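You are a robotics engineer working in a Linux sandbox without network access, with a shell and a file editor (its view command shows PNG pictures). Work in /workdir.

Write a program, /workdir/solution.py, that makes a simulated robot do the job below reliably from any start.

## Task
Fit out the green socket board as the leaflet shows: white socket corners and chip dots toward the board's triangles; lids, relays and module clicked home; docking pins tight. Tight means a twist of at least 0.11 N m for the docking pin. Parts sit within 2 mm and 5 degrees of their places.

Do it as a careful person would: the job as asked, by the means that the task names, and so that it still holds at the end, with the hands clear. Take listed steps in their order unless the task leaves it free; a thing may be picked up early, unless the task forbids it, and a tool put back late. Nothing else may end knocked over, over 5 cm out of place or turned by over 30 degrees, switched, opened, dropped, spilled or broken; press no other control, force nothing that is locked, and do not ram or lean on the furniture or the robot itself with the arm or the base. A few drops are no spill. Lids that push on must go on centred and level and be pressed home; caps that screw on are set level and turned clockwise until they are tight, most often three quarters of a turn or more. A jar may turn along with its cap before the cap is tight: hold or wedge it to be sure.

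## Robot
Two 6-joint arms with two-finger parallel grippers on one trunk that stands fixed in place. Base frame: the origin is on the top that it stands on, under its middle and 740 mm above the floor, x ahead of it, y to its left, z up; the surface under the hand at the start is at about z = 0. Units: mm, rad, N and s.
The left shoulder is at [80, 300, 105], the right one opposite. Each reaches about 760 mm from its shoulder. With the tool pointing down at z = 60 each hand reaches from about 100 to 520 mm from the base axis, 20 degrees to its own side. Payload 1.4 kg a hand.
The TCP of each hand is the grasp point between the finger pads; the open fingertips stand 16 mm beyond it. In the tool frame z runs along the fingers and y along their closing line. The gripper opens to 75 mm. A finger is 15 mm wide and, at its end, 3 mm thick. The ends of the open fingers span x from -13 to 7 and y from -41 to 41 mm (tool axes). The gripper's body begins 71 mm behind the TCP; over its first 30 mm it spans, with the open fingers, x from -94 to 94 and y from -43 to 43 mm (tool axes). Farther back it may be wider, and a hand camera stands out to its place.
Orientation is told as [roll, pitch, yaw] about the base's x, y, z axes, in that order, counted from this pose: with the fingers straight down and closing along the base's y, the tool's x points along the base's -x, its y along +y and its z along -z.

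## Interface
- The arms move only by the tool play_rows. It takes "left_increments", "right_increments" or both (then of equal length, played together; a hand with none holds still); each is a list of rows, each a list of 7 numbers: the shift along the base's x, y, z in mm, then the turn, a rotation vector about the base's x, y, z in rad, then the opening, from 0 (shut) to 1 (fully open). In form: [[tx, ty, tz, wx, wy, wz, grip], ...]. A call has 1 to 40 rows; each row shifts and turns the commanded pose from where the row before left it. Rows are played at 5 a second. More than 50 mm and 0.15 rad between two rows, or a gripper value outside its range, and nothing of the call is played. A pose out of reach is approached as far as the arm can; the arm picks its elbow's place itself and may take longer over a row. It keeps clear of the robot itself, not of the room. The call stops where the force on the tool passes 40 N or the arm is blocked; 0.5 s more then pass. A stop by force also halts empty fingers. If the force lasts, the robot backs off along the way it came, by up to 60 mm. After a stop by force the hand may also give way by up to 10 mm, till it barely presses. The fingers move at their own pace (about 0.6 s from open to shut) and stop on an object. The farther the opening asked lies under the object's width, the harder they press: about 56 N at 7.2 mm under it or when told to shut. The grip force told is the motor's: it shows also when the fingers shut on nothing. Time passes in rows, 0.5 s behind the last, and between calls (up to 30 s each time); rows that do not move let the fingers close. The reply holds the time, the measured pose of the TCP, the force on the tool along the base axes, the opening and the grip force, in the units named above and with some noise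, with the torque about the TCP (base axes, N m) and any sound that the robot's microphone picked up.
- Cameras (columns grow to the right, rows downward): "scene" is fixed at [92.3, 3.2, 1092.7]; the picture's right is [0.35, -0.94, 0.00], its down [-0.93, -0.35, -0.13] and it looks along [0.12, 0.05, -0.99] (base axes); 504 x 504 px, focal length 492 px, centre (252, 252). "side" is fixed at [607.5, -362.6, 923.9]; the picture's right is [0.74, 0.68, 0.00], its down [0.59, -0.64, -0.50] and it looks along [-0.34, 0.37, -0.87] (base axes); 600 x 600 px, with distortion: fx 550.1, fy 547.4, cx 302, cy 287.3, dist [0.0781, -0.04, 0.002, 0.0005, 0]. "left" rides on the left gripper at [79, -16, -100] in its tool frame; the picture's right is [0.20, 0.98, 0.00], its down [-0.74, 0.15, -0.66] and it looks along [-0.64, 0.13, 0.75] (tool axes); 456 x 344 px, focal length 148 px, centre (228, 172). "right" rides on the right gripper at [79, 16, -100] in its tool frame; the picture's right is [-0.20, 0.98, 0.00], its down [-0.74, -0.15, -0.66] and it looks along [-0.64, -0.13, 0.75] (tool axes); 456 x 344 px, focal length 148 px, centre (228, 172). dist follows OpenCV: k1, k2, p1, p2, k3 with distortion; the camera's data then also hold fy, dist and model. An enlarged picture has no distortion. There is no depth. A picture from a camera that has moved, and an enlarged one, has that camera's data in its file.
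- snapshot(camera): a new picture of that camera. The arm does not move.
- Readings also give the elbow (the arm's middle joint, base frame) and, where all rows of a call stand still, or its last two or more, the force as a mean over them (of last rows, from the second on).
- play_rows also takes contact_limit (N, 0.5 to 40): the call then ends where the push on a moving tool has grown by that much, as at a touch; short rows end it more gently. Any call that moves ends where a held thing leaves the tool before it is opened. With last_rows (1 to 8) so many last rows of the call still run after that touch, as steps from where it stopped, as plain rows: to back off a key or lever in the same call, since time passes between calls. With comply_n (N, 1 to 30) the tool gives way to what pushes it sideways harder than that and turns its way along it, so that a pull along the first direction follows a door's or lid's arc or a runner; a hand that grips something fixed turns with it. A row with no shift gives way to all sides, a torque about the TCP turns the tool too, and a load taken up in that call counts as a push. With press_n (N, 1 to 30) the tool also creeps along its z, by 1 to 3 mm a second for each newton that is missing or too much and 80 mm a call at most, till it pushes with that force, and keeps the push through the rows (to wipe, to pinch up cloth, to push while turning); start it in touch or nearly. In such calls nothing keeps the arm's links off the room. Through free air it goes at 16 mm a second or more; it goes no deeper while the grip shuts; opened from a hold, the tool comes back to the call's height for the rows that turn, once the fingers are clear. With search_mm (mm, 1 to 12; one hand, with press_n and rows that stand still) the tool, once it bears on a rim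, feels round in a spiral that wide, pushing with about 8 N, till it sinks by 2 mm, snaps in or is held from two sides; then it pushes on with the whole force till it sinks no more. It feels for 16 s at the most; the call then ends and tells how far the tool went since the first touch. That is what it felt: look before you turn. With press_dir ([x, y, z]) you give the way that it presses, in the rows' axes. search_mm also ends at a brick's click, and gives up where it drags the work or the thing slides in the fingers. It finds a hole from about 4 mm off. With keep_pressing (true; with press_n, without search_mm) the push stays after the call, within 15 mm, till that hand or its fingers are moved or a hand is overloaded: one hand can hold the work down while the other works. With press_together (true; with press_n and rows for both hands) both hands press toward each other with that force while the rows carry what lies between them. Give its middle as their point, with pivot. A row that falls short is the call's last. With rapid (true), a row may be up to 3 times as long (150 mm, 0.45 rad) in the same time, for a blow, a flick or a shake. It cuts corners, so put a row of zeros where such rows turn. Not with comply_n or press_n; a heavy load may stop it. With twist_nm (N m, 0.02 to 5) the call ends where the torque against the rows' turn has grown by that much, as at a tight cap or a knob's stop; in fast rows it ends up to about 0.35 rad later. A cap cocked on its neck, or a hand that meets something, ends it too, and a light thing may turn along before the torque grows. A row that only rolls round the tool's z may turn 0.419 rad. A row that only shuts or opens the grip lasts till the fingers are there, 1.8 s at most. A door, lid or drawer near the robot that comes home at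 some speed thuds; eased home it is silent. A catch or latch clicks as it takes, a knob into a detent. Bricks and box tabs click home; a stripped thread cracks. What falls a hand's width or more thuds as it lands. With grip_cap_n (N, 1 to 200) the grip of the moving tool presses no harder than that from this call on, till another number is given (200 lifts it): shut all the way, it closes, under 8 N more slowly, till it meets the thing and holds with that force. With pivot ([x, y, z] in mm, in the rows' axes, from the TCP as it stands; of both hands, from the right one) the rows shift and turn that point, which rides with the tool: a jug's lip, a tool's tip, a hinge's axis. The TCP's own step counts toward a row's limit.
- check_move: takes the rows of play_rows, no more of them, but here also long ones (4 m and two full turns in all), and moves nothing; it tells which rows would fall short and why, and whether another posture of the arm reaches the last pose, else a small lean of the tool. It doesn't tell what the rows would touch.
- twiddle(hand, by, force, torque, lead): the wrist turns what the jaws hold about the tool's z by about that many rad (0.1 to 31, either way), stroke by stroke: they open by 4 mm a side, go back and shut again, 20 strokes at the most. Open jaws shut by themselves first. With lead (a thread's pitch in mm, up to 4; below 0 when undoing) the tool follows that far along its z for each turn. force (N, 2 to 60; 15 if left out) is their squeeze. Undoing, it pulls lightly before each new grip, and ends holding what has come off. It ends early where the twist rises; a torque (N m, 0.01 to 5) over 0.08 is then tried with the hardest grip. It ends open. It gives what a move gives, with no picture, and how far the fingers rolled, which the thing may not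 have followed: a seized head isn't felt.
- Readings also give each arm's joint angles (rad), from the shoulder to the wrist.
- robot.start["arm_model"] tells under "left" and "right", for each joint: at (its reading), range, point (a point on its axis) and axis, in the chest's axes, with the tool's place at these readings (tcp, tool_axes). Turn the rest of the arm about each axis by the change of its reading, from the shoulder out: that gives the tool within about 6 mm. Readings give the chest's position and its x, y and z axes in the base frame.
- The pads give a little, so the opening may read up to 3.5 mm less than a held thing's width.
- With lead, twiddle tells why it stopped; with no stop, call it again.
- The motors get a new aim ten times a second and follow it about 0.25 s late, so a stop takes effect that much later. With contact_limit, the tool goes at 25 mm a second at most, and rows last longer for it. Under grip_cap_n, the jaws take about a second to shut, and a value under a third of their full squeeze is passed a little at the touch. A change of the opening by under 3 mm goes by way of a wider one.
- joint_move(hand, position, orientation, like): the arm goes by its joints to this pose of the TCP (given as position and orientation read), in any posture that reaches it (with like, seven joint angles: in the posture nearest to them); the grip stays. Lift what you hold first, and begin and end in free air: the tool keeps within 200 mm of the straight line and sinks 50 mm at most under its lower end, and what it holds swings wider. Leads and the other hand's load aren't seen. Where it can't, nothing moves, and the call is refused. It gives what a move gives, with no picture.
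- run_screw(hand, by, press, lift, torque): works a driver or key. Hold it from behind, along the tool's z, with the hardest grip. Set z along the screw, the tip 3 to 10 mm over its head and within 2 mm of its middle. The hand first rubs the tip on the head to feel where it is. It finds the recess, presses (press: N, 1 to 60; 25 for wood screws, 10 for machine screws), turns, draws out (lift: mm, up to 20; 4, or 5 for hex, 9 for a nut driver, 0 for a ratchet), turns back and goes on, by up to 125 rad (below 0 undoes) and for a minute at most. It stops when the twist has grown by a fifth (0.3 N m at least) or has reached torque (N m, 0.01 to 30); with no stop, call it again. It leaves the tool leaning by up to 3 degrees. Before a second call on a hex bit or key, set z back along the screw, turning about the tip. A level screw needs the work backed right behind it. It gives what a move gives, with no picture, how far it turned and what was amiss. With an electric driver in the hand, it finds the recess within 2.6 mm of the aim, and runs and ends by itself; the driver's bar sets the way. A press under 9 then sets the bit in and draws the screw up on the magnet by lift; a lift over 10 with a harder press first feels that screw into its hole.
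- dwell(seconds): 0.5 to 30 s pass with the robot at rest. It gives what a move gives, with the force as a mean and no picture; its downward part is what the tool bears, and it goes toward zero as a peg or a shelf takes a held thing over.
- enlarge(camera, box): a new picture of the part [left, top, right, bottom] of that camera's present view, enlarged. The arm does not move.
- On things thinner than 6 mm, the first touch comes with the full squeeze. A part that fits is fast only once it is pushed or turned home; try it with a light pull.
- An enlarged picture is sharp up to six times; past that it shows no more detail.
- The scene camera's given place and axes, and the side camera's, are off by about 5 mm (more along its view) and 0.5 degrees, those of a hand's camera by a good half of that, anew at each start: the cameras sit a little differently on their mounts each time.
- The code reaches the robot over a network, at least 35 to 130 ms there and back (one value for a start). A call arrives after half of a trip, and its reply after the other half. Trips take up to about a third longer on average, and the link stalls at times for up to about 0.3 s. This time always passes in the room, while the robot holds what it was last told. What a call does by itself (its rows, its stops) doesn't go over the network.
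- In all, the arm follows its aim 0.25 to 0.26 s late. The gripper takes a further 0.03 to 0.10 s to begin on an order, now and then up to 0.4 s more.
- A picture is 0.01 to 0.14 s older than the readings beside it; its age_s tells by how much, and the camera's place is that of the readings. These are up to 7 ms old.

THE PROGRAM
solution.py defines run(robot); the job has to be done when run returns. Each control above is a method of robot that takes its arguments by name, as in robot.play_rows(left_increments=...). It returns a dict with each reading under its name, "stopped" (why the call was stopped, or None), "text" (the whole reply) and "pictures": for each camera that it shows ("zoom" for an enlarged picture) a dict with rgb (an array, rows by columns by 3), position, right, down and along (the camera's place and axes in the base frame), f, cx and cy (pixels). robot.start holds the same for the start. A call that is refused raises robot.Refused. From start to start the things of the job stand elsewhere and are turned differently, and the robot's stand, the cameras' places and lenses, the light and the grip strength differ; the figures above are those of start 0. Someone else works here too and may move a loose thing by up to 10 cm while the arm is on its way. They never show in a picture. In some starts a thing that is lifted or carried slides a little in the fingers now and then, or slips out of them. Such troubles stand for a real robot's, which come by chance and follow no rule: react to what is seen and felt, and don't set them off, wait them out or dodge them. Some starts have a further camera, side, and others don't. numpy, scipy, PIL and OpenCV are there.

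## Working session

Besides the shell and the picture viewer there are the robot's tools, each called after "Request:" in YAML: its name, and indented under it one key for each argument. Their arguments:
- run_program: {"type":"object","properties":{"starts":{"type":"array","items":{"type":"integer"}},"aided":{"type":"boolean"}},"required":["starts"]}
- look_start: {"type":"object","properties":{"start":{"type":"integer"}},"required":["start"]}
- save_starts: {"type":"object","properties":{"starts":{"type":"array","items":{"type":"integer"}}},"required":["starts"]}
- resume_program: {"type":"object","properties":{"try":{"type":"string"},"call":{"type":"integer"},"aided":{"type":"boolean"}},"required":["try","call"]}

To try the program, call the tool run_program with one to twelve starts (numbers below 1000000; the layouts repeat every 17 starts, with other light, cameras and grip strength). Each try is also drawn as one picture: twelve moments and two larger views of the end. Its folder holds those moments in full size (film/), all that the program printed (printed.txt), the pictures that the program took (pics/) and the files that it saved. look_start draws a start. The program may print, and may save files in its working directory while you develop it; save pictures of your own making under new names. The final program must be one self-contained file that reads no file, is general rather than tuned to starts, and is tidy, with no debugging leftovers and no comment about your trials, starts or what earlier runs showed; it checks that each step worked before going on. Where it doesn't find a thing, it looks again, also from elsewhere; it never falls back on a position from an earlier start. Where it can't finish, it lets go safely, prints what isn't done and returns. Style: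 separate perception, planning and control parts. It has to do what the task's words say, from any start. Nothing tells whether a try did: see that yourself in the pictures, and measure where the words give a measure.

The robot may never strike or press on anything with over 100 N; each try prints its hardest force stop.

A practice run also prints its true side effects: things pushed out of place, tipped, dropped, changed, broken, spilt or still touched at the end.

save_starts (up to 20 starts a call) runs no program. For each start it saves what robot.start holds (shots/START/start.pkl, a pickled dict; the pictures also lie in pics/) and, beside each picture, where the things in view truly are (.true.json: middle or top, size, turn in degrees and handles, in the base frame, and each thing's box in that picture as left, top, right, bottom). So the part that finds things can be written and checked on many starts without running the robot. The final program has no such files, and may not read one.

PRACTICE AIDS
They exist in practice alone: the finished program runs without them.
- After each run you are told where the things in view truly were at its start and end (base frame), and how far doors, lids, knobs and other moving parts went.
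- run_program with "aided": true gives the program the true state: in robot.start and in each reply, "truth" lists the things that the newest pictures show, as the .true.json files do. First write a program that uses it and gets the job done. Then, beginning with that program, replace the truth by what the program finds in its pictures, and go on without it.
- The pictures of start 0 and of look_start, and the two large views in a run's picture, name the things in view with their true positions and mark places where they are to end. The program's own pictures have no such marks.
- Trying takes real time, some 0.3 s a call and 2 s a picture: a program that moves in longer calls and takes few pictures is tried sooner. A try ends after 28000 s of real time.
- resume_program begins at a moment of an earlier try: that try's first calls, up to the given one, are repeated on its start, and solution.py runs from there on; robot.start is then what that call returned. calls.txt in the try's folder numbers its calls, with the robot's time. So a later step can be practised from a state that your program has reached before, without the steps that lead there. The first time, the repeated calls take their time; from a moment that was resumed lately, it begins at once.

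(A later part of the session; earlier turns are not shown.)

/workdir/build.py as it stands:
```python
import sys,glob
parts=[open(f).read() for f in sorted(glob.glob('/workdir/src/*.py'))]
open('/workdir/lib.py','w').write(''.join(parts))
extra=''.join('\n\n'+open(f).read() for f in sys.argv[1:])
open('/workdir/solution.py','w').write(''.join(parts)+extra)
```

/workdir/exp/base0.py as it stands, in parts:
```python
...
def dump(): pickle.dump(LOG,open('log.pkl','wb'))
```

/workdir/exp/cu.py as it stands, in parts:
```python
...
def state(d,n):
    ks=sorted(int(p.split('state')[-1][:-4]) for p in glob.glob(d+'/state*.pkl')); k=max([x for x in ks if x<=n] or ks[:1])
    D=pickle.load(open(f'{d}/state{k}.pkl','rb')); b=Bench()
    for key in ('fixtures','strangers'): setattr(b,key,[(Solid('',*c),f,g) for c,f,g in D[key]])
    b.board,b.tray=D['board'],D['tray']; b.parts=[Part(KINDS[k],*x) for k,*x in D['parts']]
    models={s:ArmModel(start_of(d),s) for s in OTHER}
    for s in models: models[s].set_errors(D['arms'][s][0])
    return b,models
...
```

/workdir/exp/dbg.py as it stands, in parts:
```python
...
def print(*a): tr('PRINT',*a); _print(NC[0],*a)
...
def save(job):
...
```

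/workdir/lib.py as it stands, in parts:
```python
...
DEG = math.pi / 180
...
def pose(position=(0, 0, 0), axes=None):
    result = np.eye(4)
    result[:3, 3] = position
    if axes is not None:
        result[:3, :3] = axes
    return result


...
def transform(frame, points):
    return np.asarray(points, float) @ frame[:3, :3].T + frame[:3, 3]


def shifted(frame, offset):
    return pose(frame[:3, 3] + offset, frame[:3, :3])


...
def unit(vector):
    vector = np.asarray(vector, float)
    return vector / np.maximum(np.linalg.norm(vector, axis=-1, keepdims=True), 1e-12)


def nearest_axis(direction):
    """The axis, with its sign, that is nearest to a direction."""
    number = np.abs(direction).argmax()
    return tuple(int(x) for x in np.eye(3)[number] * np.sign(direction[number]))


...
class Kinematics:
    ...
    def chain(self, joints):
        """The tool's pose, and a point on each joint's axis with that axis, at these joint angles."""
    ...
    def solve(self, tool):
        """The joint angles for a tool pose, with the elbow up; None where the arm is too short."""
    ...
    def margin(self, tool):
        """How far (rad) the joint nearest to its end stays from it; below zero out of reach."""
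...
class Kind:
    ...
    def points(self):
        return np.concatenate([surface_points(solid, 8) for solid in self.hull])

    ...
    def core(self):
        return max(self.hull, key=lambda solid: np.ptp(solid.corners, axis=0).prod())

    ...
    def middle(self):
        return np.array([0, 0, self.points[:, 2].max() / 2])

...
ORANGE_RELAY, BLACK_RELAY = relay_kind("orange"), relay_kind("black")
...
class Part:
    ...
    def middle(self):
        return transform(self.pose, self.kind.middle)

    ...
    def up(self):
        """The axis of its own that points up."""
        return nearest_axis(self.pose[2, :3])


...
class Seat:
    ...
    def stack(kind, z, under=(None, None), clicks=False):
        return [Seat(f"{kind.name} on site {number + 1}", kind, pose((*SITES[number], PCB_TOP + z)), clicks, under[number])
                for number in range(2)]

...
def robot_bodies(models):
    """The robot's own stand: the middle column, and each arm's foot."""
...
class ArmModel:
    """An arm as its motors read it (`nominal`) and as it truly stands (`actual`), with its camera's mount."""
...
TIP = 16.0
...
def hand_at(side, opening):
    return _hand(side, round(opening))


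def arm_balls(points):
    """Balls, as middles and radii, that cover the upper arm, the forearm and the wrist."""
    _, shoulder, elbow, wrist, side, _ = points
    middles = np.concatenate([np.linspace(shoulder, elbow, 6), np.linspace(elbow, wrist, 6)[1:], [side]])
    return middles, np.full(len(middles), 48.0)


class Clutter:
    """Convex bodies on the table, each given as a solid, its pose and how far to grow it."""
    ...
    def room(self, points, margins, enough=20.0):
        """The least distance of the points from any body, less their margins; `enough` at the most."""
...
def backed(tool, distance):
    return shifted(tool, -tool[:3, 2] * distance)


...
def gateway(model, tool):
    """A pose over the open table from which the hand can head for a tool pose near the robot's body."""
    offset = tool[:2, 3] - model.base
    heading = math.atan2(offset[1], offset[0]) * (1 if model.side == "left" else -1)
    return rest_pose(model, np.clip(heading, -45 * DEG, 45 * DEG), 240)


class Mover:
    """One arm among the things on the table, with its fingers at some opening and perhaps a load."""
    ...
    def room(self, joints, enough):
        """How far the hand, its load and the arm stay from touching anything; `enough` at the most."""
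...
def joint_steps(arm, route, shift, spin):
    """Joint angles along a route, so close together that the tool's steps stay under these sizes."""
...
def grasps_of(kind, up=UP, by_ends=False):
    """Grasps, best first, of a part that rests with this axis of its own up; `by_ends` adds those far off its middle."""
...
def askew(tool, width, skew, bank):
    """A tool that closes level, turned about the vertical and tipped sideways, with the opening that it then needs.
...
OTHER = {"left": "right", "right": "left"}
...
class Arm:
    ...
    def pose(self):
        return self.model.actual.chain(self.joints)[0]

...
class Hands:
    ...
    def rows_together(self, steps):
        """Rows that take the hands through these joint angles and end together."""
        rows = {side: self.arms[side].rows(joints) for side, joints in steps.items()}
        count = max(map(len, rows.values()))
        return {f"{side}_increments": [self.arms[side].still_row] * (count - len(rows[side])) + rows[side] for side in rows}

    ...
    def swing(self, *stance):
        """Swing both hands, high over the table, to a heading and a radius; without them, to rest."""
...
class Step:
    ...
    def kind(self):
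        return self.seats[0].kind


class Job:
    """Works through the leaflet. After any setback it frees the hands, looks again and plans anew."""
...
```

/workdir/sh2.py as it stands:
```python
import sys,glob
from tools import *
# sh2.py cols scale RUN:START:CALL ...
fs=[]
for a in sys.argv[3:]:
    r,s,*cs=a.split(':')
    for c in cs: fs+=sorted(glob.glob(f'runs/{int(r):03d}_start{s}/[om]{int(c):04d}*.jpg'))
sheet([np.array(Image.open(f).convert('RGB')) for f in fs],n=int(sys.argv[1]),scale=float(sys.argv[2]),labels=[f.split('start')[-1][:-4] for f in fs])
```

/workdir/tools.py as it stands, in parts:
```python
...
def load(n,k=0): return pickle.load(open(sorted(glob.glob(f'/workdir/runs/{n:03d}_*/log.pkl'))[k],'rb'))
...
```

```bash
cd /workdir && cat > exp/k6a.py <<'EOF'
from tools import *
import re,collections
out,start=pickle.load(open('runs/034_start8/probe.pkl','rb')); Ms={s:ArmModel(start,s) for s in OTHER}
print(collections.Counter((o[0],o[1],re.sub(r'[\d.]+','#',str(o[-1]).split('(')[-1].split(';')[0])) for o in out))
for o in out[:3]+out[140:143]: print(o[7],o[-1])
rows=[]
for xy,side,c,sk,bk,tool,op,n,s in out:
    M=Ms[side]; q=M.actual.solve(tool); _,ax,_=M.actual.chain(q); H=hand_at(side,op); P=transform(tool,H.points); mg=np.where(H.margins>13,H.margins,0)
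    mid,rad=arm_balls(ax)
    d_base=(np.linalg.norm(P[:,:2]-M.base,axis=1)-mg); up=(np.linalg.norm(P[:,None]-np.linspace(ax[1],ax[2],12),axis=2).min(1)-mg)
    col=np.linalg.norm(P[:,:2],axis=1)-mg; acol=np.linalg.norm(np.concatenate([np.linspace(ax[2],ax[3],9),[ax[4]]])[:,:2],axis=1)
    m=re.findall(r'short by ([\d.]+) mm and ([\d.]+)',str(s)); sh=(float(m[-1][0]),float(m[-1][1])) if m else (0,0)
    rows.append((xy,side,sh,d_base.min(),P[d_base.argmin(),2],up.min(),col.min(),acol.min(),np.degrees(q).round(),sk,bk,str(s)[:12]))
for key in sorted({(r[0],r[1]) for r in rows}):
    R=sorted([r for r in rows if r[:2]==key],key=lambda r:r[2][0]+100*r[2][1]); print(key,len(R))
    for r in (R[:14]+R[14::12] if key[0]!=(95,-20) else R[-3:]): print('  ',r[2],'base %.0f@%.0f upper %.0f col %.0f armcol %.0f'%r[3:8],r[8],r[9:])
EOF
python3 build.py; ./py exp/k6a.py
```

```text
Counter({((49, -181), 'right', "row #: the arm would meet the robot's body"): 141, ((124, -335), 'right', "row #: the arm would meet the robot's body"): 135, ((49, -181), 'left', "row #: the arm would meet the robot's body"): 115, ((95, -20), 'left', 'None'): 70, ((95, -20), 'right', 'None'): 58, ((90, 225), 'right', "row #: the arm would meet the robot's body"): 50, ((90, 225), 'left', "row #: the arm would meet the robot's body"): 44, ((90, 225), 'right', 'row #: the arm would meet the other arm'): 22, ((90, 225), 'left', 'None'): 8, ((90, 225), 'right', 'None'): 6, ((49, -181), 'left', 'row #: the arm would meet the other arm'): 2, ((49, -181), 'right', 'None'): 2, ((95, -20), 'right', "row #: the arm would meet the robot's body"): 2, ((124, -335), 'right', 'None'): 1})
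4 row 4 (row 4: the arm would meet the robot's body; short by 35.0 mm and 0.0 rad; no clear posture reaches the last pose from here)
5 row 4, 5 (row 4: the arm would meet the robot's body; short by 15.0 mm and 0.087 rad; no clear posture reaches the last pose from here)
5 row 4, 5 (row 4: the arm would meet the robot's body; short by 21.0 mm and 0.122 rad; no clear posture reaches the last pose from here)
7 row 6, 7 (row 6: the arm would meet the robot's body; short by 13.0 mm and 0.017 rad; no clear posture reaches the last pose from here)
9 row 9 (row 9: the arm would meet the robot's body; short by 27.0 mm and 0.0 rad; no clear posture reaches the last pose from here)
9 row 8, 9 (row 8: the arm would meet the robot's body; short by 14.0 mm and 0.035 rad; no clear posture reaches the last pose from here)
((49, -181), 'left') 117
   (3.0, 0.017) base 352@73 upper 265 col 105 armcol 82 [ 86.  33.  86.  39.  66. -45.] (-30, 0, 'row 9, 10 (r')
   (4.0, 0.017) base 395@110 upper 246 col 93 armcol 58 [  90.   38.   75.   58.   79. -105.] (0, -12, 'row 11, 12 (')
   (5.0, 0.017) base 355@90 upper 268 col 101 armcol 50 [ 92.  32.  87.  36.  82. -45.] (15, -12, 'row 9, 10 (r')
   (5.0, 0.017) base 341@126 upper 181 col 65 armcol 79 [86. 50. 54. 69. 78. -2.] (15, 12, 'row 8, 9 (ro')
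   (6.0, 0.017) base 391@158 upper 259 col 120 armcol 130 [76. 37. 86. 46. 66. 90.] (-15, 12, 'row 8, 9 (ro')
   (6.0, 0.017) base 361@60 upper 280 col 97 armcol 75 [ 87.  26. 100.  18.  68. -45.] (-30, -12, 'row 9, 10 (r')
   (5.0, 0.035) base 387@179 upper 259 col 103 armcol 110 [ 80.  34.  86.  45.  51. -85.] (-15, -12, 'row 10, 11 (')
   (6.0, 0.035) base 386@59 upper 257 col 126 armcol 108 [ 81.  36.  81.  47.  53. -65.] (0, 0, 'row 9, 10 (r')
   (6.0, 0.035) base 357@35 upper 279 col 109 armcol 102 [ 82.  29.  99.  19.  53. -42.] (-30, 0, 'row 9, 10 (r')
   (8.0, 0.035) base 360@45 upper 278 col 111 armcol 101 [ 82.  28.  97.  21.  53. -42.] (-30, 0, 'row 9, 10 (r')
   (14.0, 0.0) base 324@73 upper 273 col 91 armcol 75 [ 87.  28.  94.  30.  73. -29.] (-15, 0, 'row 9 (row 9')
   (14.0, 0.0) base 324@46 upper 280 col 96 armcol 110 [ 80.  26. 103.  15.  54. -23.] (-15, 12, 'row 9 (row 9')
   (12.0, 0.035) base 403@113 upper 225 col 125 armcol 80 [ 86.  49.  56.  75.  90. 101.] (30, 0, 'row 8, 9 (ro')
   (11.0, 0.052) base 361@64 upper 271 col 112 armcol 88 [ 85.  31.  89.  32.  60. -44.] (15, 0, 'row 9, 10 (r')
   (10.0, 0.07) base 390@167 upper 259 col 106 armcol 122 [ 78.  35.  86.  45.  42. -88.] (-15, -12, 'row 10, 11 (')
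   (17.0, 0.052) base 412@59 upper 237 col 136 armcol 125 [77. 49. 65. 65. 58. 91.] (-15, 0, 'row 8, 9 (ro')
   (26.0, 0.0) base 402@102 upper 250 col 107 armcol 69 [89. 39. 72. 55. 91. 59.] (-15, 12, 'row 10 (row ')
   (28.0, 0.0) base 410@194 upper 248 col 109 armcol 35 [ 95.  39.  73.  56.  91. -86.] (15, -12, 'row 11 (row ')
   (30.0, 0.0) base 372@87 upper 276 col 78 armcol 45 [ 93.  26.  97.  26.  80. -60.] (0, -22, 'row 10 (row ')
   (33.0, 0.0) base 389@98 upper 251 col 112 armcol 81 [ 86.  36.  79.  53.  92. 100.] (30, 12, 'row 9 (row 9')
   (34.0, 0.0) base 409@112 upper 247 col 111 armcol 42 [ 93.  39.  73.  57. 106.  92.] (-30, 12, 'row 10 (row ')
   (22.0, 0.14) base 401@137 upper 228 col 115 armcol 124 [  77.   49.   62.   72.   41. -110.] (15, -12, 'row 11, 12 (')
   (27.0, 0.14) base 409@96 upper 235 col 126 armcol 88 [ 85.  46.  61.  67.  58. -79.] (30, 0, 'row 10, 11 (')
((49, -181), 'right') 143
   (0, 0) base 54@151 upper 37 col 73 armcol 105 [ 83.  -3. 133.  65.  73. -25.] (-15, -22, 'None')
   (0, 0) base 59@125 upper 49 col 73 armcol 103 [104. -22. 142.  59. 104.  28.] (0, 12, 'None')
   (4.0, 0.0) base 89@159 upper 78 col 113 armcol 160 [ 70.  -6. 136.  64.  83.  26.] (15, 0, 'row 6, 7 (ro')
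   (4.0, 0.0) base 53@158 upper 32 col 70 armcol 128 [ 77.   1. 133.  67.  73. -19.] (15, -22, 'row 8 (row 8')
   (4.0, 0.017) base 65@94 upper 45 col 110 armcol 118 [106. -20. 143.  70. 114.  92.] (30, 12, 'row 7, 8 (ro')
   (4.0, 0.017) base 103@165 upper 86 col 99 armcol 154 [ 71.   3. 133.  66.  80.  25.] (-30, 0, 'row 6, 7 (ro')
   (6.0, 0.0) base 49@128 upper 38 col 88 armcol 134 [ 79. -14. 140.  63.  68. -40.] (0, -22, 'row 9 (row 9')
   (3.0, 0.035) base 72@118 upper 54 col 79 armcol 124 [ 90. -24. 144.  62.  70. -58.] (-15, -12, 'row 9, 10 (r')
   (5.0, 0.017) base 70@94 upper 51 col 106 armcol 115 [104. -22. 143.  66. 109.  75.] (0, 12, 'row 7, 8 (ro')
   (6.0, 0.017) base 90@100 upper 70 col 116 armcol 180 [ 65.  -4. 137.  67.  85.  53.] (-15, 12, 'row 6, 7 (ro')
   (6.0, 0.017) base 74@100 upper 54 col 113 armcol 116 [104. -20. 142.  70. 106.  90.] (-15, 12, 'row 8, 9 (ro')
   (6.0, 0.017) base 83@100 upper 64 col 116 armcol 173 [ 67.  -6. 139.  67.  84.  54.] (-15, 12, 'row 6, 7 (ro')
   (6.0, 0.017) base 94@167 upper 67 col 80 armcol 128 [ 77.  11. 130.  71.  81.  15.] (-15, 0, 'row 7, 8 (ro')
   (7.0, 0.017) base 98@153 upper 86 col 99 armcol 145 [ 74.  -4. 137.  62.  82.  28.] (-30, 0, 'row 6, 7 (ro')
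   (9.0, 0.0) base 84@150 upper 75 col 112 armcol 151 [ 74. -14. 140.  61.  86.  30.] (15, 0, 'row 6, 7 (ro')
   (8.0, 0.035) base 61@166 upper 31 col 90 armcol 181 [ 65.  10. 133.  70.  68.  -7.] (-15, -22, 'row 6, 7 (ro')
   (14.0, 0.017) base 82@92 upper 63 col 109 armcol 143 [ 77. -17. 142.  62.  86.  33.] (15, 0, 'row 7, 8 (ro')
   (17.0, 0.07) base 82@171 upper 65 col 138 armcol 228 [ 53.   3. 137.  66.  68.  16.] (0, -12, 'row 6, 7 (ro')
   (24.0, 0.035) base 58@133 upper 53 col 101 armcol 138 [ 87. -27. 148.  60.  90.  28.] (-15, 0, 'row 7, 8 (ro')
   (30.0, 0.0) base 74@109 upper 56 col 104 armcol 142 [ 77. -13. 139.  68.  88.  63.] (30, 12, 'row 8 (row 8')
   (31.0, 0.0) base 74@110 upper 55 col 110 armcol 117 [ 94. -20. 141.  72. 105.  94.] (15, 12, 'row 8 (row 8')
   (26.0, 0.07) base 50@170 upper 44 col 120 armcol 196 [ 62.  -8. 142.  66.  72.  12.] (-30, -12, 'row 6, 7 (ro')
   (36.0, 0.0) base 82@99 upper 62 col 91 armcol 101 [ 92. -15. 140.  64.  98.  49.] (15, 12, 'row 8 (row 8')
   (37.0, 0.017) base 74@107 upper 54 col 107 armcol 113 [ 97. -19. 141.  71. 104.  98.] (-30, 12, 'row 8 (row 8')
   (24.0, 0.279) base 61@155 upper 55 col 80 armcol 108 [114. -11. 142.  63.  99. -34.] (-15, 0, 'row 9, 10 (r')
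((90, 225), 'left') 52
   (0, 0) base 62@18 upper 47 col 196 armcol 280 [ 35.   5. 138.  68.  81.  14.] (-30, 0, 'None')
   (0, 0) base 55@165 upper 46 col 194 armcol 277 [ 36.  -5. 140.  68.  83.  16.] (-30, 0, 'None')
   (0, 0) base 61@18 upper 53 col 202 armcol 295 [ 27.   1. 142.  67.  78.  20.] (-15, 0, 'None')
   (0, 0) base 63@159 upper 52 col 202 armcol 295 [ 27.  -6. 143.  66.  81.  22.] (-15, 0, 'None')
   (0, 0) base 64@32 upper 50 col 161 armcol 202 [ 60.  -9. 140.  71. 101.  45.] (-30, -22, 'None')
   (0, 0) base 63@34 upper 58 col 162 armcol 223 [ 55.  -3. 137.  72.  97.  41.] (-30, -22, 'None')
   (0, 0) base 59@26 upper 56 col 174 armcol 250 [ 47.  -2. 139.  70.  89.  30.] (-30, -12, 'None')
   (0, 0) base 61@34 upper 55 col 160 armcol 217 [ 56.  -3. 138.  72.  97.  42.] (-30, -22, 'None')
   (4.0, 0.0) base 58@153 upper 49 col 137 armcol 169 [ 69.  -7. 139.  67.  95.  23.] (30, -12, 'row 6, 7 (ro')
   (3.0, 0.017) base 73@161 upper 46 col 113 armcol 147 [ 73.  10. 132.  72.  95.  14.] (15, -12, 'row 6, 7 (ro')
   (4.0, 0.017) base 59@162 upper 35 col 153 armcol 216 [ 57.   7. 135.  69.  86.   7.] (30, 0, 'row 6, 7 (ro')
   (6.0, 0.0) base 62@30 upper 50 col 173 armcol 279 [ 36.  -3. 139.  71.  87.  34.] (-15, -12, 'row 8 (row 8')
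   (5.0, 0.017) base 60@162 upper 32 col 124 armcol 177 [ 66.   9. 133.  70.  89.   2.] (15, 0, 'row 6, 7 (ro')
   (7.0, 0.0) base 43@173 upper 24 col 210 armcol 295 [ 27.   3. 138.  70.  75.   1.] (-30, 12, 'row 7 (row 7')
   (7.0, 0.017) base 32@171 upper 9 col 162 armcol 248 [ 47.   4. 138.  71.  81.  -8.] (30, 12, 'row 6, 7 (ro')
   (16.0, 0.052) base 61@28 upper 47 col 150 armcol 192 [ 62.   6. 136.  72.  92.  18.] (30, -12, 'row 6, 7 (ro')
   (28.0, 0.0) base 46@163 upper 29 col 129 armcol 207 [ 59.   3. 136.  72.  79. -27.] (0, 22, 'row 8 (row 8')
   (28.0, 0.122) base 25@170 upper 4 col 122 armcol 146 [ 74.   2. 139.  71.  92.  -4.] (0, 0, 'row 6, 7 (ro')
((90, 225), 'right') 78
   (0, 0) base 414@168 upper 268 col 158 armcol 125 [77. 38. 82. 36. 76. 95.] (-30, -22, 'None')
   (0, 0) base 442@167 upper 257 col 179 armcol 139 [74. 46. 68. 48. 70. 78.] (-15, -22, 'None')
   (0, 0) base 416@168 upper 267 col 161 armcol 128 [77. 38. 82. 37. 76. 95.] (-30, -22, 'None')
   (0, 0) base 449@82 upper 247 col 185 armcol 157 [71. 55. 57. 56. 53. 72.] (-15, -22, 'None')
   (0, 0) base 458@104 upper 230 col 193 armcol 137 [75. 59. 42. 71. 72. 78.] (-15, -12, 'None')
   (0, 0) base 447@86 upper 252 col 182 armcol 150 [72. 51. 62. 52. 61. 75.] (-15, -22, 'None')
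   (4.0, 0.0) base 440@139 upper 249 col 142 armcol 120 [78. 50. 57. 55. 77. 54.] (15, -22, 'row 8, 9 (ro')
   (4.0, 0.0) base 438@188 upper 260 col 135 armcol 104 [82. 43. 69. 45. 84. 58.] (15, -22, 'row 9, 10 (r')
   (4.0, 0.0) base 439@128 upper 259 col 137 armcol 110 [80. 44. 68. 46. 84. 57.] (15, -22, 'row 9, 10 (r')
   (4.0, 0.0) base 440@88 upper 254 col 154 armcol 117 [79. 46. 66. 51. 74. 68.] (0, -22, 'row 8, 9 (ro')
   (3.0, 0.017) base 398@176 upper 268 col 106 armcol 54 [  91.   34.   87.   36.   88. -113.] (15, 22, 'row 11, 12 (')
   (3.0, 0.017) base 430@173 upper 252 col 158 armcol 116 [79. 44. 69. 52. 76. 98.] (-30, -12, 'row 8, 9 (ro')
   (3.0, 0.017) base 433@177 upper 250 col 162 armcol 120 [78. 45. 67. 54. 76. 97.] (-30, -12, 'row 8, 9 (ro')
   (5.0, 0.0) base 440@139 upper 249 col 140 armcol 117 [79. 50. 58. 55. 77. 54.] (15, -22, 'row 8, 9 (ro')
   (5.0, 0.0) base 446@88 upper 251 col 160 armcol 127 [77. 49. 61. 53. 74. 66.] (0, -22, 'row 8, 9 (ro')
   (6.0, 0.017) base 453@98 upper 236 col 180 armcol 129 [77. 55. 50. 66. 72. 80.] (-15, -12, 'row 8, 9 (ro')
   (23.0, 0.0) base 411@168 upper 268 col 154 armcol 123 [78. 37. 83. 36. 76. 96.] (-30, -22, 'row 9 (row 9')
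   (27.0, 0.0) base 446@56 upper 226 col 183 armcol 144 [73. 61. 45. 73. 58. 92.] (-30, 0, 'row 9 (row 9')
   (33.0, 0.0) base 422@183 upper 257 col 136 armcol 107 [ 81.  40.  74.  47.  56. -96.] (-15, 22, 'row 11 (row ')
   (37.0, 0.0) base 434@86 upper 247 col 165 armcol 111 [80. 46. 64. 57. 84. 99.] (-30, -12, 'row 9 (row 9')
((95, -20), 'left') 70
   (0, 0) base 275@159 upper 175 col 27 armcol 130 [76. 37. 81. 76. 83. 27.] (30, 0, 'None')
   (0, 0) base 277@79 upper 220 col 64 armcol 164 [  69.   29.   95.   76.   53. -102.] (0, 12, 'None')
   (0, 0) base 249@89 upper 222 col 63 armcol 179 [ 66.  12. 117.  51.  74.  92.] (15, 0, 'None')
((95, -20), 'right') 60
   (0, 0) base 228@72 upper 186 col 64 armcol 202 [ 60.  23. 111.  60.  59.  41.] (0, -12, 'None')
   (19.0, 0.0) base 212@159 upper 165 col 60 armcol 158 [ 70.  21. 107.  61.  72.  26.] (30, -12, 'row 7 (row 7')
   (25.0, 0.0) base 245@168 upper 166 col 33 armcol 143 [73. 31. 94. 76. 78. 30.] (30, 0, 'row 7 (row 7')
((124, -335), 'right') 136
   (0, 0) base 52@149 upper 36 col 290 armcol 320 [-24.   1. 139.  67.  96.  16.] (-15, 12, 'None')
   (4.0, 0.0) base 57@153 upper 30 col 337 armcol 362 [-41.  10. 134.  67.  89.   2.] (30, 0, 'row 4 (row 4')
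   (3.0, 0.017) base 61@158 upper 37 col 338 armcol 358 [-50.   8. 135.  68.  86.   7.] (15, 0, 'row 3, 4 (ro')
   (4.0, 0.017) base 65@148 upper 51 col 310 armcol 327 [-40.   1. 138.  67.  93.  21.] (15, 12, 'row 3, 4 (ro')
   (4.0, 0.017) base 57@142 upper 47 col 295 armcol 299 [-38.  -6. 141.  65.  95.  23.] (15, 12, 'row 3, 4 (ro')
   (4.0, 0.017) base 46@150 upper 30 col 319 armcol 325 [-49.   0. 139.  64.  86.   8.] (15, 0, 'row 3, 4 (ro')
   (4.0, 0.017) base 52@144 upper 45 col 276 armcol 292 [-30.  -9. 143.  66.  95.  24.] (-30, 12, 'row 3, 4 (ro')
   (6.0, 0.0) base 56@158 upper 29 col 335 armcol 357 [-41.   9. 134.  68.  89.   2.] (30, 0, 'row 4 (row 4')
   (5.0, 0.017) base 59@153 upper 35 col 335 armcol 359 [-49.   9. 136.  67.  85.   7.] (15, 0, 'row 3, 4 (ro')
   (6.0, 0.017) base 64@16 upper 51 col 305 armcol 323 [-39.   1. 139.  67.  93.  22.] (15, 12, 'row 3, 4 (ro')
   (7.0, 0.017) base 56@142 upper 47 col 290 armcol 296 [-37.  -7. 142.  65.  95.  24.] (15, 12, 'row 3, 4 (ro')
   (7.0, 0.017) base 47@136 upper 43 col 259 armcol 272 [-26. -18. 146.  64.  97.  27.] (-30, 12, 'row 3, 4 (ro')
   (9.0, 0.0) base 54@153 upper 27 col 331 armcol 358 [-40.   9. 136.  67.  89.   2.] (30, 0, 'row 4 (row 4')
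   (9.0, 0.0) base 52@158 upper 27 col 329 armcol 353 [-40.   8. 136.  68.  88.   3.] (30, 0, 'row 4 (row 4')
   (8.0, 0.017) base 50@134 upper 43 col 277 armcol 273 [-34. -15. 145.  63.  98.  26.] (15, 12, 'row 3, 4 (ro')
   (10.0, 0.035) base 56@142 upper 49 col 280 armcol 290 [-35.  -9. 144.  65.  94.  26.] (15, 12, 'row 3, 4 (ro')
   (11.0, 0.052) base 65@15 upper 64 col 322 armcol 327 [-48.   1. 139.  67.  90.  27.] (0, 12, 'row 3, 4 (ro')
   (12.0, 0.07) base 53@26 upper 56 col 332 armcol 337 [-49.   3. 138.  71.  94.  38.] (30, 22, 'row 4, 5 (ro')
   (15.0, 0.07) base 60@13 upper 53 col 297 armcol 290 [-44.  -9. 143.  65.  92.  31.] (0, 12, 'row 3, 4 (ro')
   (19.0, 0.087) base 52@150 upper 41 col 318 armcol 314 [-57.  -2. 142.  63.  84.  15.] (0, 0, 'row 3, 4 (ro')
   (33.0, 0.0) base 50@136 upper 45 col 263 armcol 275 [-26. -17. 145.  64.  97.  27.] (-30, 12, 'row 4 (row 4')
   (36.0, 0.0) base 60@150 upper 47 col 295 armcol 319 [-33.  -0. 140.  67.  93.  21.] (-30, 12, 'row 4 (row 4')
   (25.0, 0.157) base 48@12 upper 47 col 321 armcol 330 [-61.   1. 143.  66.  79.  17.] (30, 0, 'row 4, 5 (ro')
   (29.0, 0.192) base 57@8 upper 50 col 338 armcol 343 [-68.   4. 142.  65.  79.  17.] (-15, 0, 'row 4, 5 (ro')
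   (32.0, 0.262) base 59@13 upper 53 col 352 armcol 333 [-77.   2. 142.  65.  77.  22.] (-30, 0, 'row 4, 5 (ro')
```

```bash
cd /workdir && ls start0/pics runs/032_start46/film | head -40; ./py - <<'EOF' 2>/dev/null || echo fail
EOF
python3 - <<'EOF'
from PIL import Image
import glob
a=Image.open('/workdir/start0/pics/000_side.png').convert('RGB').resize((1000,1000),Image.LANCZOS)
b=Image.open('/workdir/start0/pics/000_scene.png').convert('RGB').resize((1000,1000),Image.LANCZOS)
w=Image.new('RGB',(2000,1000)); w.paste(a,(0,0)); w.paste(b,(1000,0)); w.save('/tmp/s.png')
EOF
```

```text
runs/032_start46/film:
00_0s.png
01_33s.png
02_72s.png
03_136s.png
04_198s.png
05_300s.png
06_436s.png
07_610s.png
08_794s.png
09_986s.png
10_1150s.png
11_1316s.png

start0/pics:
000_left.json
000_left.png
000_right.json
000_right.png
000_scene.json
000_scene.png
000_side.json
000_side.png
```

View /tmp/s.png

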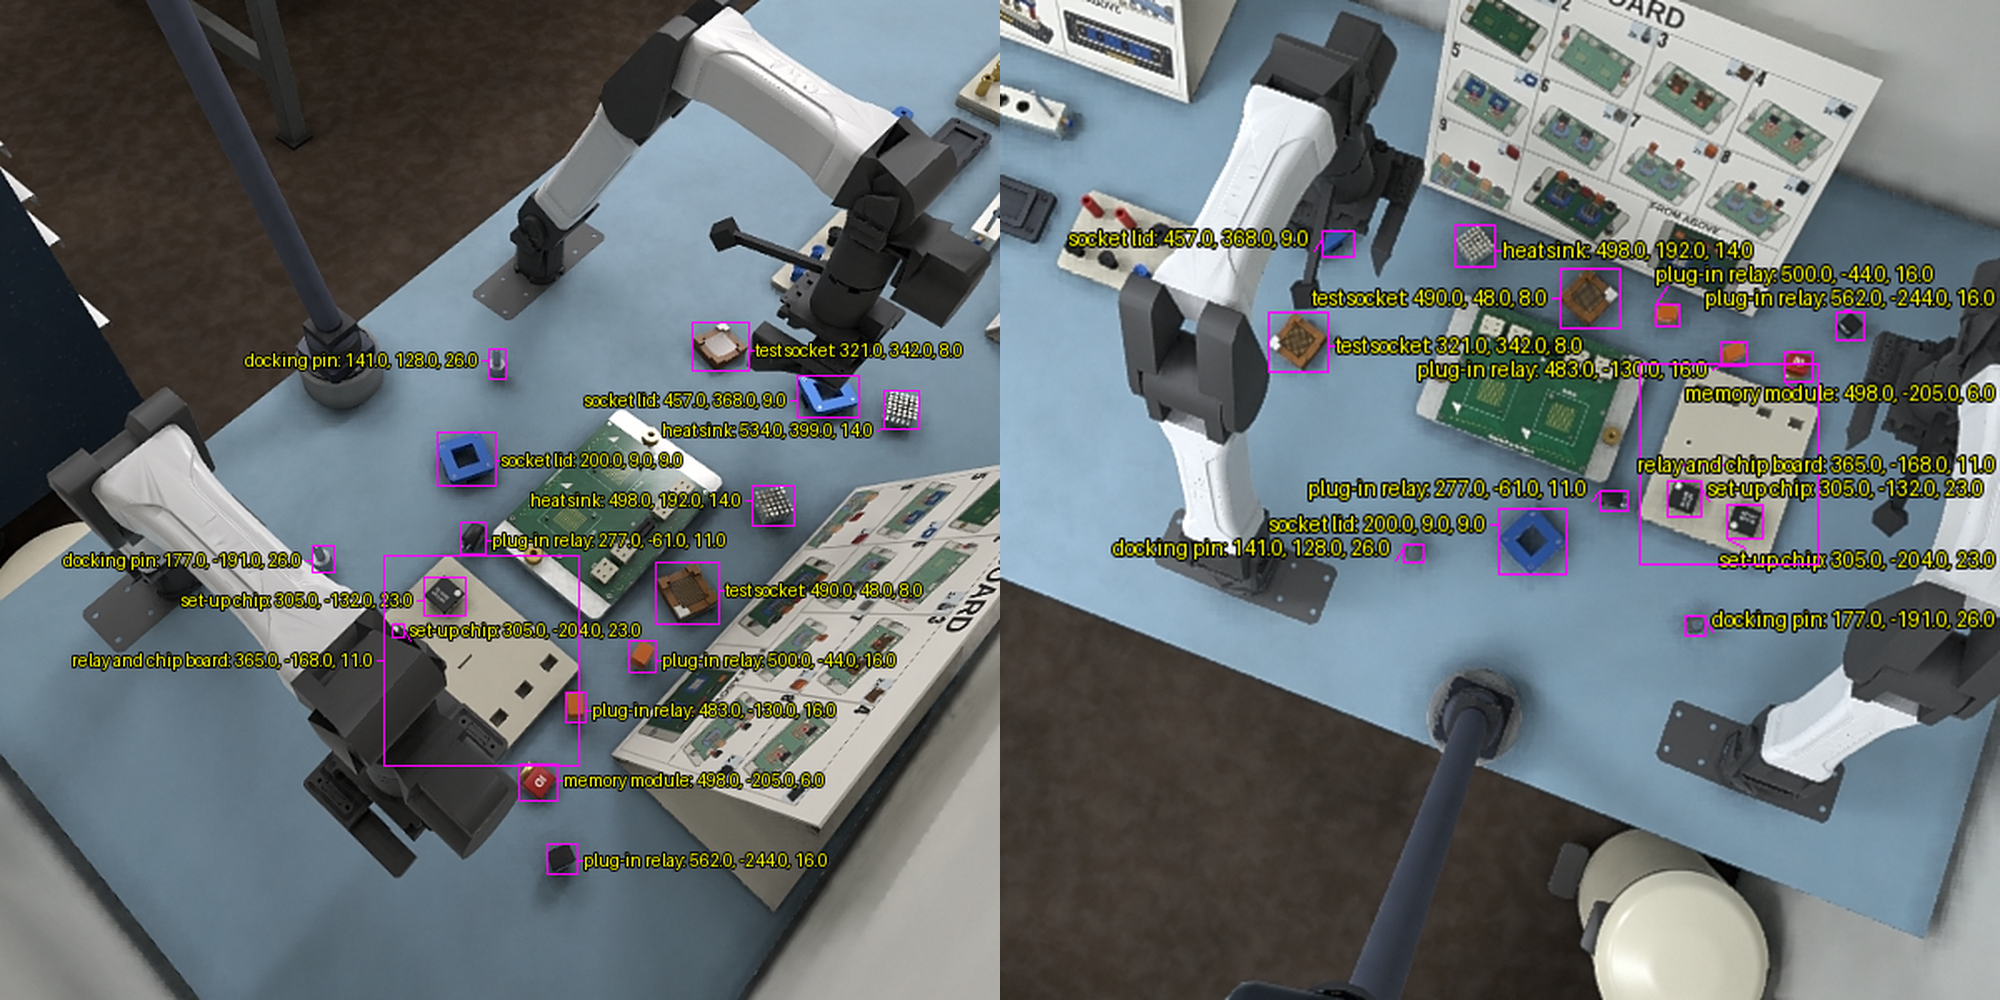

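```bash
cd /workdir && cat > exp/k6b.py <<'EOF'
from tools import *
import re,collections
from scipy.optimize import minimize
out,start=pickle.load(open('runs/034_start8/probe.pkl','rb')); Ms={s:ArmModel(start,s) for s in OTHER}
D=[]
for xy,side,c,sk,bk,tool,op,n,s in out:
    if xy==(95,-20) or 'other arm' in str(s): continue
    m=re.findall(r'short by ([\d.]+) mm and ([\d.]+)',str(s)); sh=float(m[-1][0])+100*float(m[-1][1]) if m else 0
    base=np.array([60,300*np.sign(xy[1]),0]); T=pose(-base)@tool
    D.append((xy,side,T,op,sh))
from scipy.stats import spearmanr
for key in sorted({d[:2] for d in D}):
    R=[d for d in D if d[:2]==key]; sh=np.array([d[4] for d in R]); best=[]
    for sg in (-1,0,1):
      for x,y,z in itertools.product((-94,-60,-40,-20,0,7,40,84),(0,5,15,30),(16,0,-20,-40,-60,-80,-106)):
        P=np.array([transform(d[2],[[x,s*(d[3]/2+y)*(sg!=0),z] for s in (-1,1)]) for d in R])
        for L,h in ((0,0),(0,40),(0,100),(60,0),(60,40),(100,0),(100,40)):
            Q=P-np.stack([0*P[...,0],np.clip(P[...,1],-L,L),np.clip(P[...,2],0,h)],-1); dist=np.linalg.norm(Q,axis=2).min(1)
            if np.ptp(dist)>1e-6: best.append((spearmanr(dist,sh)[0],sg!=0,x,y,z,L,h,np.median(dist[sh<6]) if (sh<6).any() else 0))
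      if sg==0: break
    print(key,len(R)); [print('   %.2f'%b[0],b[1:]) for b in sorted(best)[:4]]
EOF
./py exp/k6b.py
```

```text
((49, -181), 'left') 115
   -0.45 (True, -20, 30, -60, 0, 100, np.float64(100.71551674836293))
   -0.45 (True, -20, 30, -40, 0, 40, np.float64(102.25980794396443))
   -0.45 (True, -40, 30, -106, 0, 100, np.float64(120.31820156360791))
   -0.45 (True, -20, 30, -40, 0, 100, np.float64(94.67206762629864))
((49, -181), 'right') 143
   -0.35 (False, -20, 0, 0, 0, 0, np.float64(147.66154581335297))
   -0.35 (False, -20, 5, 0, 0, 0, np.float64(147.66154581335297))
   -0.35 (False, -20, 15, 0, 0, 0, np.float64(147.66154581335297))
   -0.35 (False, -20, 30, 0, 0, 0, np.float64(147.66154581335297))
((90, 225), 'left') 52
   -0.70 (True, -94, 15, -20, 60, 40, np.float64(141.20738624564424))
   -0.70 (True, -94, 15, 16, 60, 0, np.float64(129.7664921830903))
   -0.70 (True, -94, 15, 16, 60, 40, np.float64(129.7664921830903))
   -0.70 (True, -94, 5, -20, 60, 40, np.float64(139.14837070254282))
((90, 225), 'right') 56
   -0.52 (True, -20, 30, -106, 60, 40, np.float64(140.1308671292576))
   -0.52 (True, -40, 15, -106, 60, 40, np.float64(146.06854543842275))
   -0.52 (True, -20, 5, -80, 60, 40, np.float64(111.91503517202939))
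   -0.52 (True, -40, 30, -106, 60, 40, np.float64(150.1907797439406))
((124, -335), 'right') 136
   -0.80 (True, -20, 5, -20, 60, 0, np.float64(80.28634294136498))
   -0.80 (True, -20, 15, -20, 60, 0, np.float64(76.54606060588456))
   -0.79 (True, -20, 30, 0, 60, 0, np.float64(56.133970851453945))
   -0.79 (True, -20, 0, -40, 60, 0, np.float64(99.0836823347196))
```

```bash
cd /workdir && cat > exp/k7.py <<'EOF'
import pickle,time,re
def run(robot):
    job=Job(robot); H=job.hands; H.swing(); rng=np.random.default_rng(1); fx=robot_bodies(H.models.values()); out=[]
    K=BLACK_RELAY; fx=[(s,f,g-8) if s.corners[:,2].max()>10 else (s,f,g-2) for s,f,g in fx]
    for place in pickle.load(open('/workdir/exp/places.pkl','rb')):
        up=nearest_axis(place[2,:3]); xy=tuple(place[:2,3].round()); t0=time.process_time(); C=[]; cl=Clutter(fx); top=transform(place,K.core.corners)[:,2].max()
        for side,M in H.models.items():
            for g in grasps_of(K,up,True):
                for sk,bk in itertools.product((0,15,-15,30,-30),(0,12,-12,22,-22)):
                    tool,op=askew(place@g.tool,g.width,sk*DEG,bk*DEG)
                    if transform(tool,[[0,g.width/2,TIP],[0,-g.width/2,TIP]])[:,2].max()>top-4.5: continue
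                    if M.actual.margin(tool)<0.06: continue
                    C.append((side,g,sk,bk,tool,op))
        n=len(C); k=0; ok=0
        for i in rng.permutation(n):
            side,g,sk,bk,tool,op=C[i]; arm=H.arms[side]; M=arm.model; h=hand_at(side,op); P=transform(tool,h.points)
            tab=(P[:,2]-np.where(h.margins>13,h.margins,0))[h.points[:,2]<-4].min()
            if tab<1 or cl.room(P,h.margins)<0 or M.actual.margin(backed(tool,35))<0.04: continue
            mv=Mover(M,cl,op,tips_on_table=True); room=mv.room(M.actual.solve(tool),20)
            if room<-25: continue
            arm.opening=op; lee=-1; inw=unit(np.array([60,-300,0])-tool[:3,3]*[1,1,0])
            for L in (0,3,6,9):
                route=[arm.joints]+[M.actual.solve(t) for t in (gateway(M,tool),backed(tool,35),tool,shifted(tool,inw*L))]
                if route[-1] is None: break
                steps=joint_steps(M.nominal,route,110.,.45); r=robot.check_move(**H.rows_together({side:steps})); s=r.get(side+' hand would fall short')
                if s: break
                lee=L
            out.append((xy,side,g.cost,sk,bk,tool,op,g.tool,g.width,tab,room,lee)); k+=1; ok+=lee>=0
            if k>=900: break
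        print(xy,'cands',n,'asked',k,'ok',ok,'cpu',time.process_time()-t0)
    pickle.dump((out,robot.start),open('probe.pkl','wb'))
EOF
cat > /tmp/p.py <<'EOF'
from exp.cu import *
P=[]
for d,n,xy in (('runs/032_start25',1100,(124,-335)),('runs/032_start46',760,(49,-181))):
    b,m=state(d,n); p=min(b.parts,key=lambda p:math.dist(p.middle[:2],xy)); print(p.kind.name,p.middle,p.up,p.pose.round(2))
    P.append(shifted(p.pose,np.append(np.array(xy)-p.middle[:2],0)))
pickle.dump(P,open('exp/places.pkl','wb'))
EOF
./py /tmp/p.py; python3 build.py exp/k7.py
```

```text
black relay [ 124.85770353 -340.52696499    7.94331927] (0, 1, 0) [[ 4.0000e-02 -0.0000e+00 -1.0000e+00  1.4034e+02]
 [-1.0000e+00  0.0000e+00 -4.0000e-02 -3.3987e+02]
 [ 0.0000e+00  1.0000e+00 -0.0000e+00  7.9800e+00]
 [ 0.0000e+00  0.0000e+00  0.0000e+00  1.0000e+00]]
orange relay [  44.94546677 -185.19501821   15.68822692] (0, 0, 1) [[-5.100e-01 -8.600e-01  0.000e+00  4.491e+01]
 [ 8.600e-01 -5.100e-01  1.000e-02 -1.853e+02]
 [-0.000e+00  1.000e-02  1.000e+00  1.900e-01]
 [ 0.000e+00  0.000e+00  0.000e+00  1.000e+00]]
```

Request:
run_program:
  starts: [8]

```text
start 8: the program ran to its end; ended at 89 s after 1072 calls; force stops 0; side effects: none; picture: runs/035_start8/film.png
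truly, at the start (base frame, mm): test socket middle [218.0, -96.0, 8.0], turned -9.0 degrees; set-up chip middle [196.0, -294.0, 23.0], turned -178.0 degrees; heat sink middle [494.0, -215.0, 14.0], turned 156.0 degrees; test socket middle [478.0, 234.0, 8.0], turned 172.0 degrees; set-up chip middle [198.0, -366.0, 23.0], turned -88.0 degrees; heat sink middle [66.0, 76.0, 14.0], turned -22.0 degrees; socket lid middle [418.0, 89.0, 9.0], turned 18.0 degrees; docking pin middle [161.0, -127.0, 26.0], turned -175.0 degrees; socket lid middle [351.0, 203.0, 9.0], turned -93.0 degrees; docking pin middle [475.0, -298.0, 26.0], turned 179.0 degrees; plug-in relay middle [255.0, -200.0, 16.0], turned -12.0 degrees; plug-in relay middle [217.0, -188.0, 16.0], turned -88.0 degrees; plug-in relay middle [491.0, -367.0, 16.0], turned 44.0 degrees; plug-in relay middle [124.0, -335.0, 8.0], turned 93.0 degrees; memory module middle [248.0, -419.0, 6.0], turned -90.0 degrees; thumb nut middle [381.0, 345.0, 17.0], turned -90.0 degrees
truly, at the end (base frame, mm): test socket middle [218.0, -96.0, 8.0], turned -9.0 degrees; set-up chip middle [196.0, -294.0, 23.0], turned -178.0 degrees; heat sink middle [494.0, -215.0, 14.0], turned 156.0 degrees; test socket middle [478.0, 234.0, 8.0], turned 172.0 degrees; set-up chip middle [198.0, -366.0, 23.0], turned -88.0 degrees; heat sink middle [66.0, 76.0, 14.0], turned -22.0 degrees; socket lid middle [418.0, 89.0, 9.0], turned 18.0 degrees; docking pin middle [161.0, -127.0, 26.0], turned -175.0 degrees; socket lid middle [351.0, 203.0, 9.0], turned -93.0 degrees; docking pin middle [475.0, -298.0, 26.0], turned 179.0 degrees; plug-in relay middle [255.0, -200.0, 16.0], turned -12.0 degrees; plug-in relay middle [217.0, -188.0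, 16.0], turned -88.0 degrees; plug-in relay middle [491.0, -367.0, 16.0], turned 44.0 degrees; plug-in relay middle [124.0, -335.0, 8.0], turned 93.0 degrees; memory module middle [248.0, -419.0, 6.0], turned -90.0 degrees; suction cup middle [329.0, 387.0, 21.0], turned -90.0 degrees
(np.float64(139.0), np.float64(-334.0)) cands 2462 asked 97 ok 0 cpu 2.97775908
(np.float64(49.0), np.float64(-181.0)) cands 9411 asked 900 ok 30 cpu 11.292567295000001
```

```bash
cd /workdir && cat > /tmp/p.py <<'EOF'
from tools import *
out,start=pickle.load(open('runs/035_start8/probe.pkl','rb'))
for xy,side,c,sk,bk,tool,op,gt,w,tab,room,lee in sorted([o for o in out if o[-1]>=0],key=lambda o:-o[-1]):
    print(side,'lee',lee,'cost %.1f'%c,sk,bk,'w',w,'op %.0f'%op,'z',tool[:3,2].round(2),'tcp',tool[:3,3].round(),'room %.0f'%room)
import collections; print(collections.Counter((o[0][0],o[1]) for o in out))
EOF
python3 build.py; ./py /tmp/p.py; ./py sh2.py 1 0.9 032:25:$(ls runs/032_start25 | grep '^m09' | head -1 | cut -c2-5)
```

```text
right lee 9 cost 2.4 -15 -22 w 16 op 36 z [-0.28 -0.37 -0.89] tcp [  44. -166.   35.] room -15
right lee 9 cost 1.9 0 -22 w 16 op 30 z [-0.32 -0.2  -0.93] tcp [  45. -168.   33.] room 4
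right lee 9 cost 1.8 -30 -12 w 16 op 42 z [-0.18 -0.54 -0.83] tcp [  52. -180.   38.] room -16
left lee 9 cost 1.6 -15 22 w 16 op 36 z [-0.32 -0.24 -0.92] tcp [  45. -169.   35.] room 2
left lee 9 cost 2.3 0 -12 w 16 op 27 z [ 0.37 -0.26 -0.89] tcp [  41. -169.   37.] room -9
left lee 9 cost 2.3 0 -12 w 16 op 27 z [ 0.42 -0.37 -0.83] tcp [  42. -172.   36.] room -13
right lee 9 cost 1.9 -30 12 w 16 op 42 z [ 0.2  -0.   -0.98] tcp [  41. -170.   32.] room 9
right lee 9 cost 1.6 0 -22 w 16 op 30 z [-0.25 -0.31 -0.92] tcp [  47. -171.   34.] room -7
right lee 9 cost 2.1 -30 -12 w 16 op 42 z [-0.19 -0.41 -0.89] tcp [  47. -172.   38.] room -15
right lee 9 cost 1.9 -15 -12 w 16 op 33 z [-0.12 -0.32 -0.94] tcp [  46. -171.   32.] room -11
left lee 9 cost 2.5 0 -12 w 16 op 27 z [ 0.31 -0.14 -0.94] tcp [  37. -164.   31.] room -1
left lee 9 cost 1.8 -15 -12 w 16 op 33 z [ 0.26 -0.22 -0.94] tcp [  42. -171.   38.] room -1
right lee 9 cost 2.2 -15 -12 w 16 op 33 z [-0.12 -0.32 -0.94] tcp [  45. -169.   38.] room -5
right lee 6 cost 1.2 0 -22 w 16 op 30 z [-0.25 -0.31 -0.92] tcp [  49. -176.   34.] room -7
left lee 6 cost 1.2 -15 -12 w 16 op 33 z [ 0.26 -0.22 -0.94] tcp [  45. -176.   38.] room 2
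left lee 6 cost 2.4 0 -22 w 16 op 30 z [ 0.5  -0.18 -0.85] tcp [  38. -168.   34.] room -24
right lee 6 cost 1.4 -15 -12 w 16 op 33 z [-0.12 -0.32 -0.94] tcp [  48. -175.   32.] room -11
left lee 6 cost 1.3 -15 -22 w 16 op 36 z [ 0.43 -0.31 -0.85] tcp [  44. -176.   36.] room -23
right lee 6 cost 3.2 30 -12 w 22 op 49 z [-0.41 -0.38 -0.83] tcp [  61. -173.   33.] room 5
left lee 6 cost 2.5 -15 -22 w 16 op 36 z [ 0.42 -0.17 -0.89] tcp [  37. -164.   35.] room -21
left lee 3 cost 2.4 0 12 w 16 op 27 z [-0.11 -0.23 -0.97] tcp [  41. -163.   37.] room 0
right lee 3 cost 2.6 -30 0 w 16 op 39 z [-0.   -0.41 -0.91] tcp [  56. -190.   37.] room -20
left lee 3 cost 1.9 -15 -22 w 16 op 36 z [ 0.42 -0.17 -0.89] tcp [  39. -168.   36.] room -18
right lee 3 cost 1.5 -30 12 w 16 op 42 z [ 0.2  -0.   -0.98] tcp [  43. -174.   32.] room 5
left lee 0 cost 1.8 0 -12 w 16 op 27 z [ 0.42 -0.37 -0.83] tcp [  45. -177.   36.] room -9
left lee 0 cost 2.3 0 0 w 16 op 25 z [ 0.14 -0.24 -0.96] tcp [  41. -166.   34.] room 8
left lee 0 cost 2.1 -15 -12 w 16 op 33 z [ 0.29 -0.35 -0.89] tcp [  51. -185.   32.] room 1
right lee 0 cost 0.9 -15 -12 w 16 op 33 z [-0.12 -0.32 -0.94] tcp [  51. -180.   32.] room -11
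left lee 0 cost 0.9 -30 22 w 16 op 45 z [-0.36 -0.28 -0.89] tcp [  51. -177.   37.] room 3
right lee 0 cost 3.2 30 0 w 22 op 46 z [-0.26 -0.47 -0.85] tcp [  60. -172.   28.] room 8
Counter({(np.float64(49.0), 'right'): 577, (np.float64(49.0), 'left'): 323, (np.float64(139.0), 'right'): 97})
```

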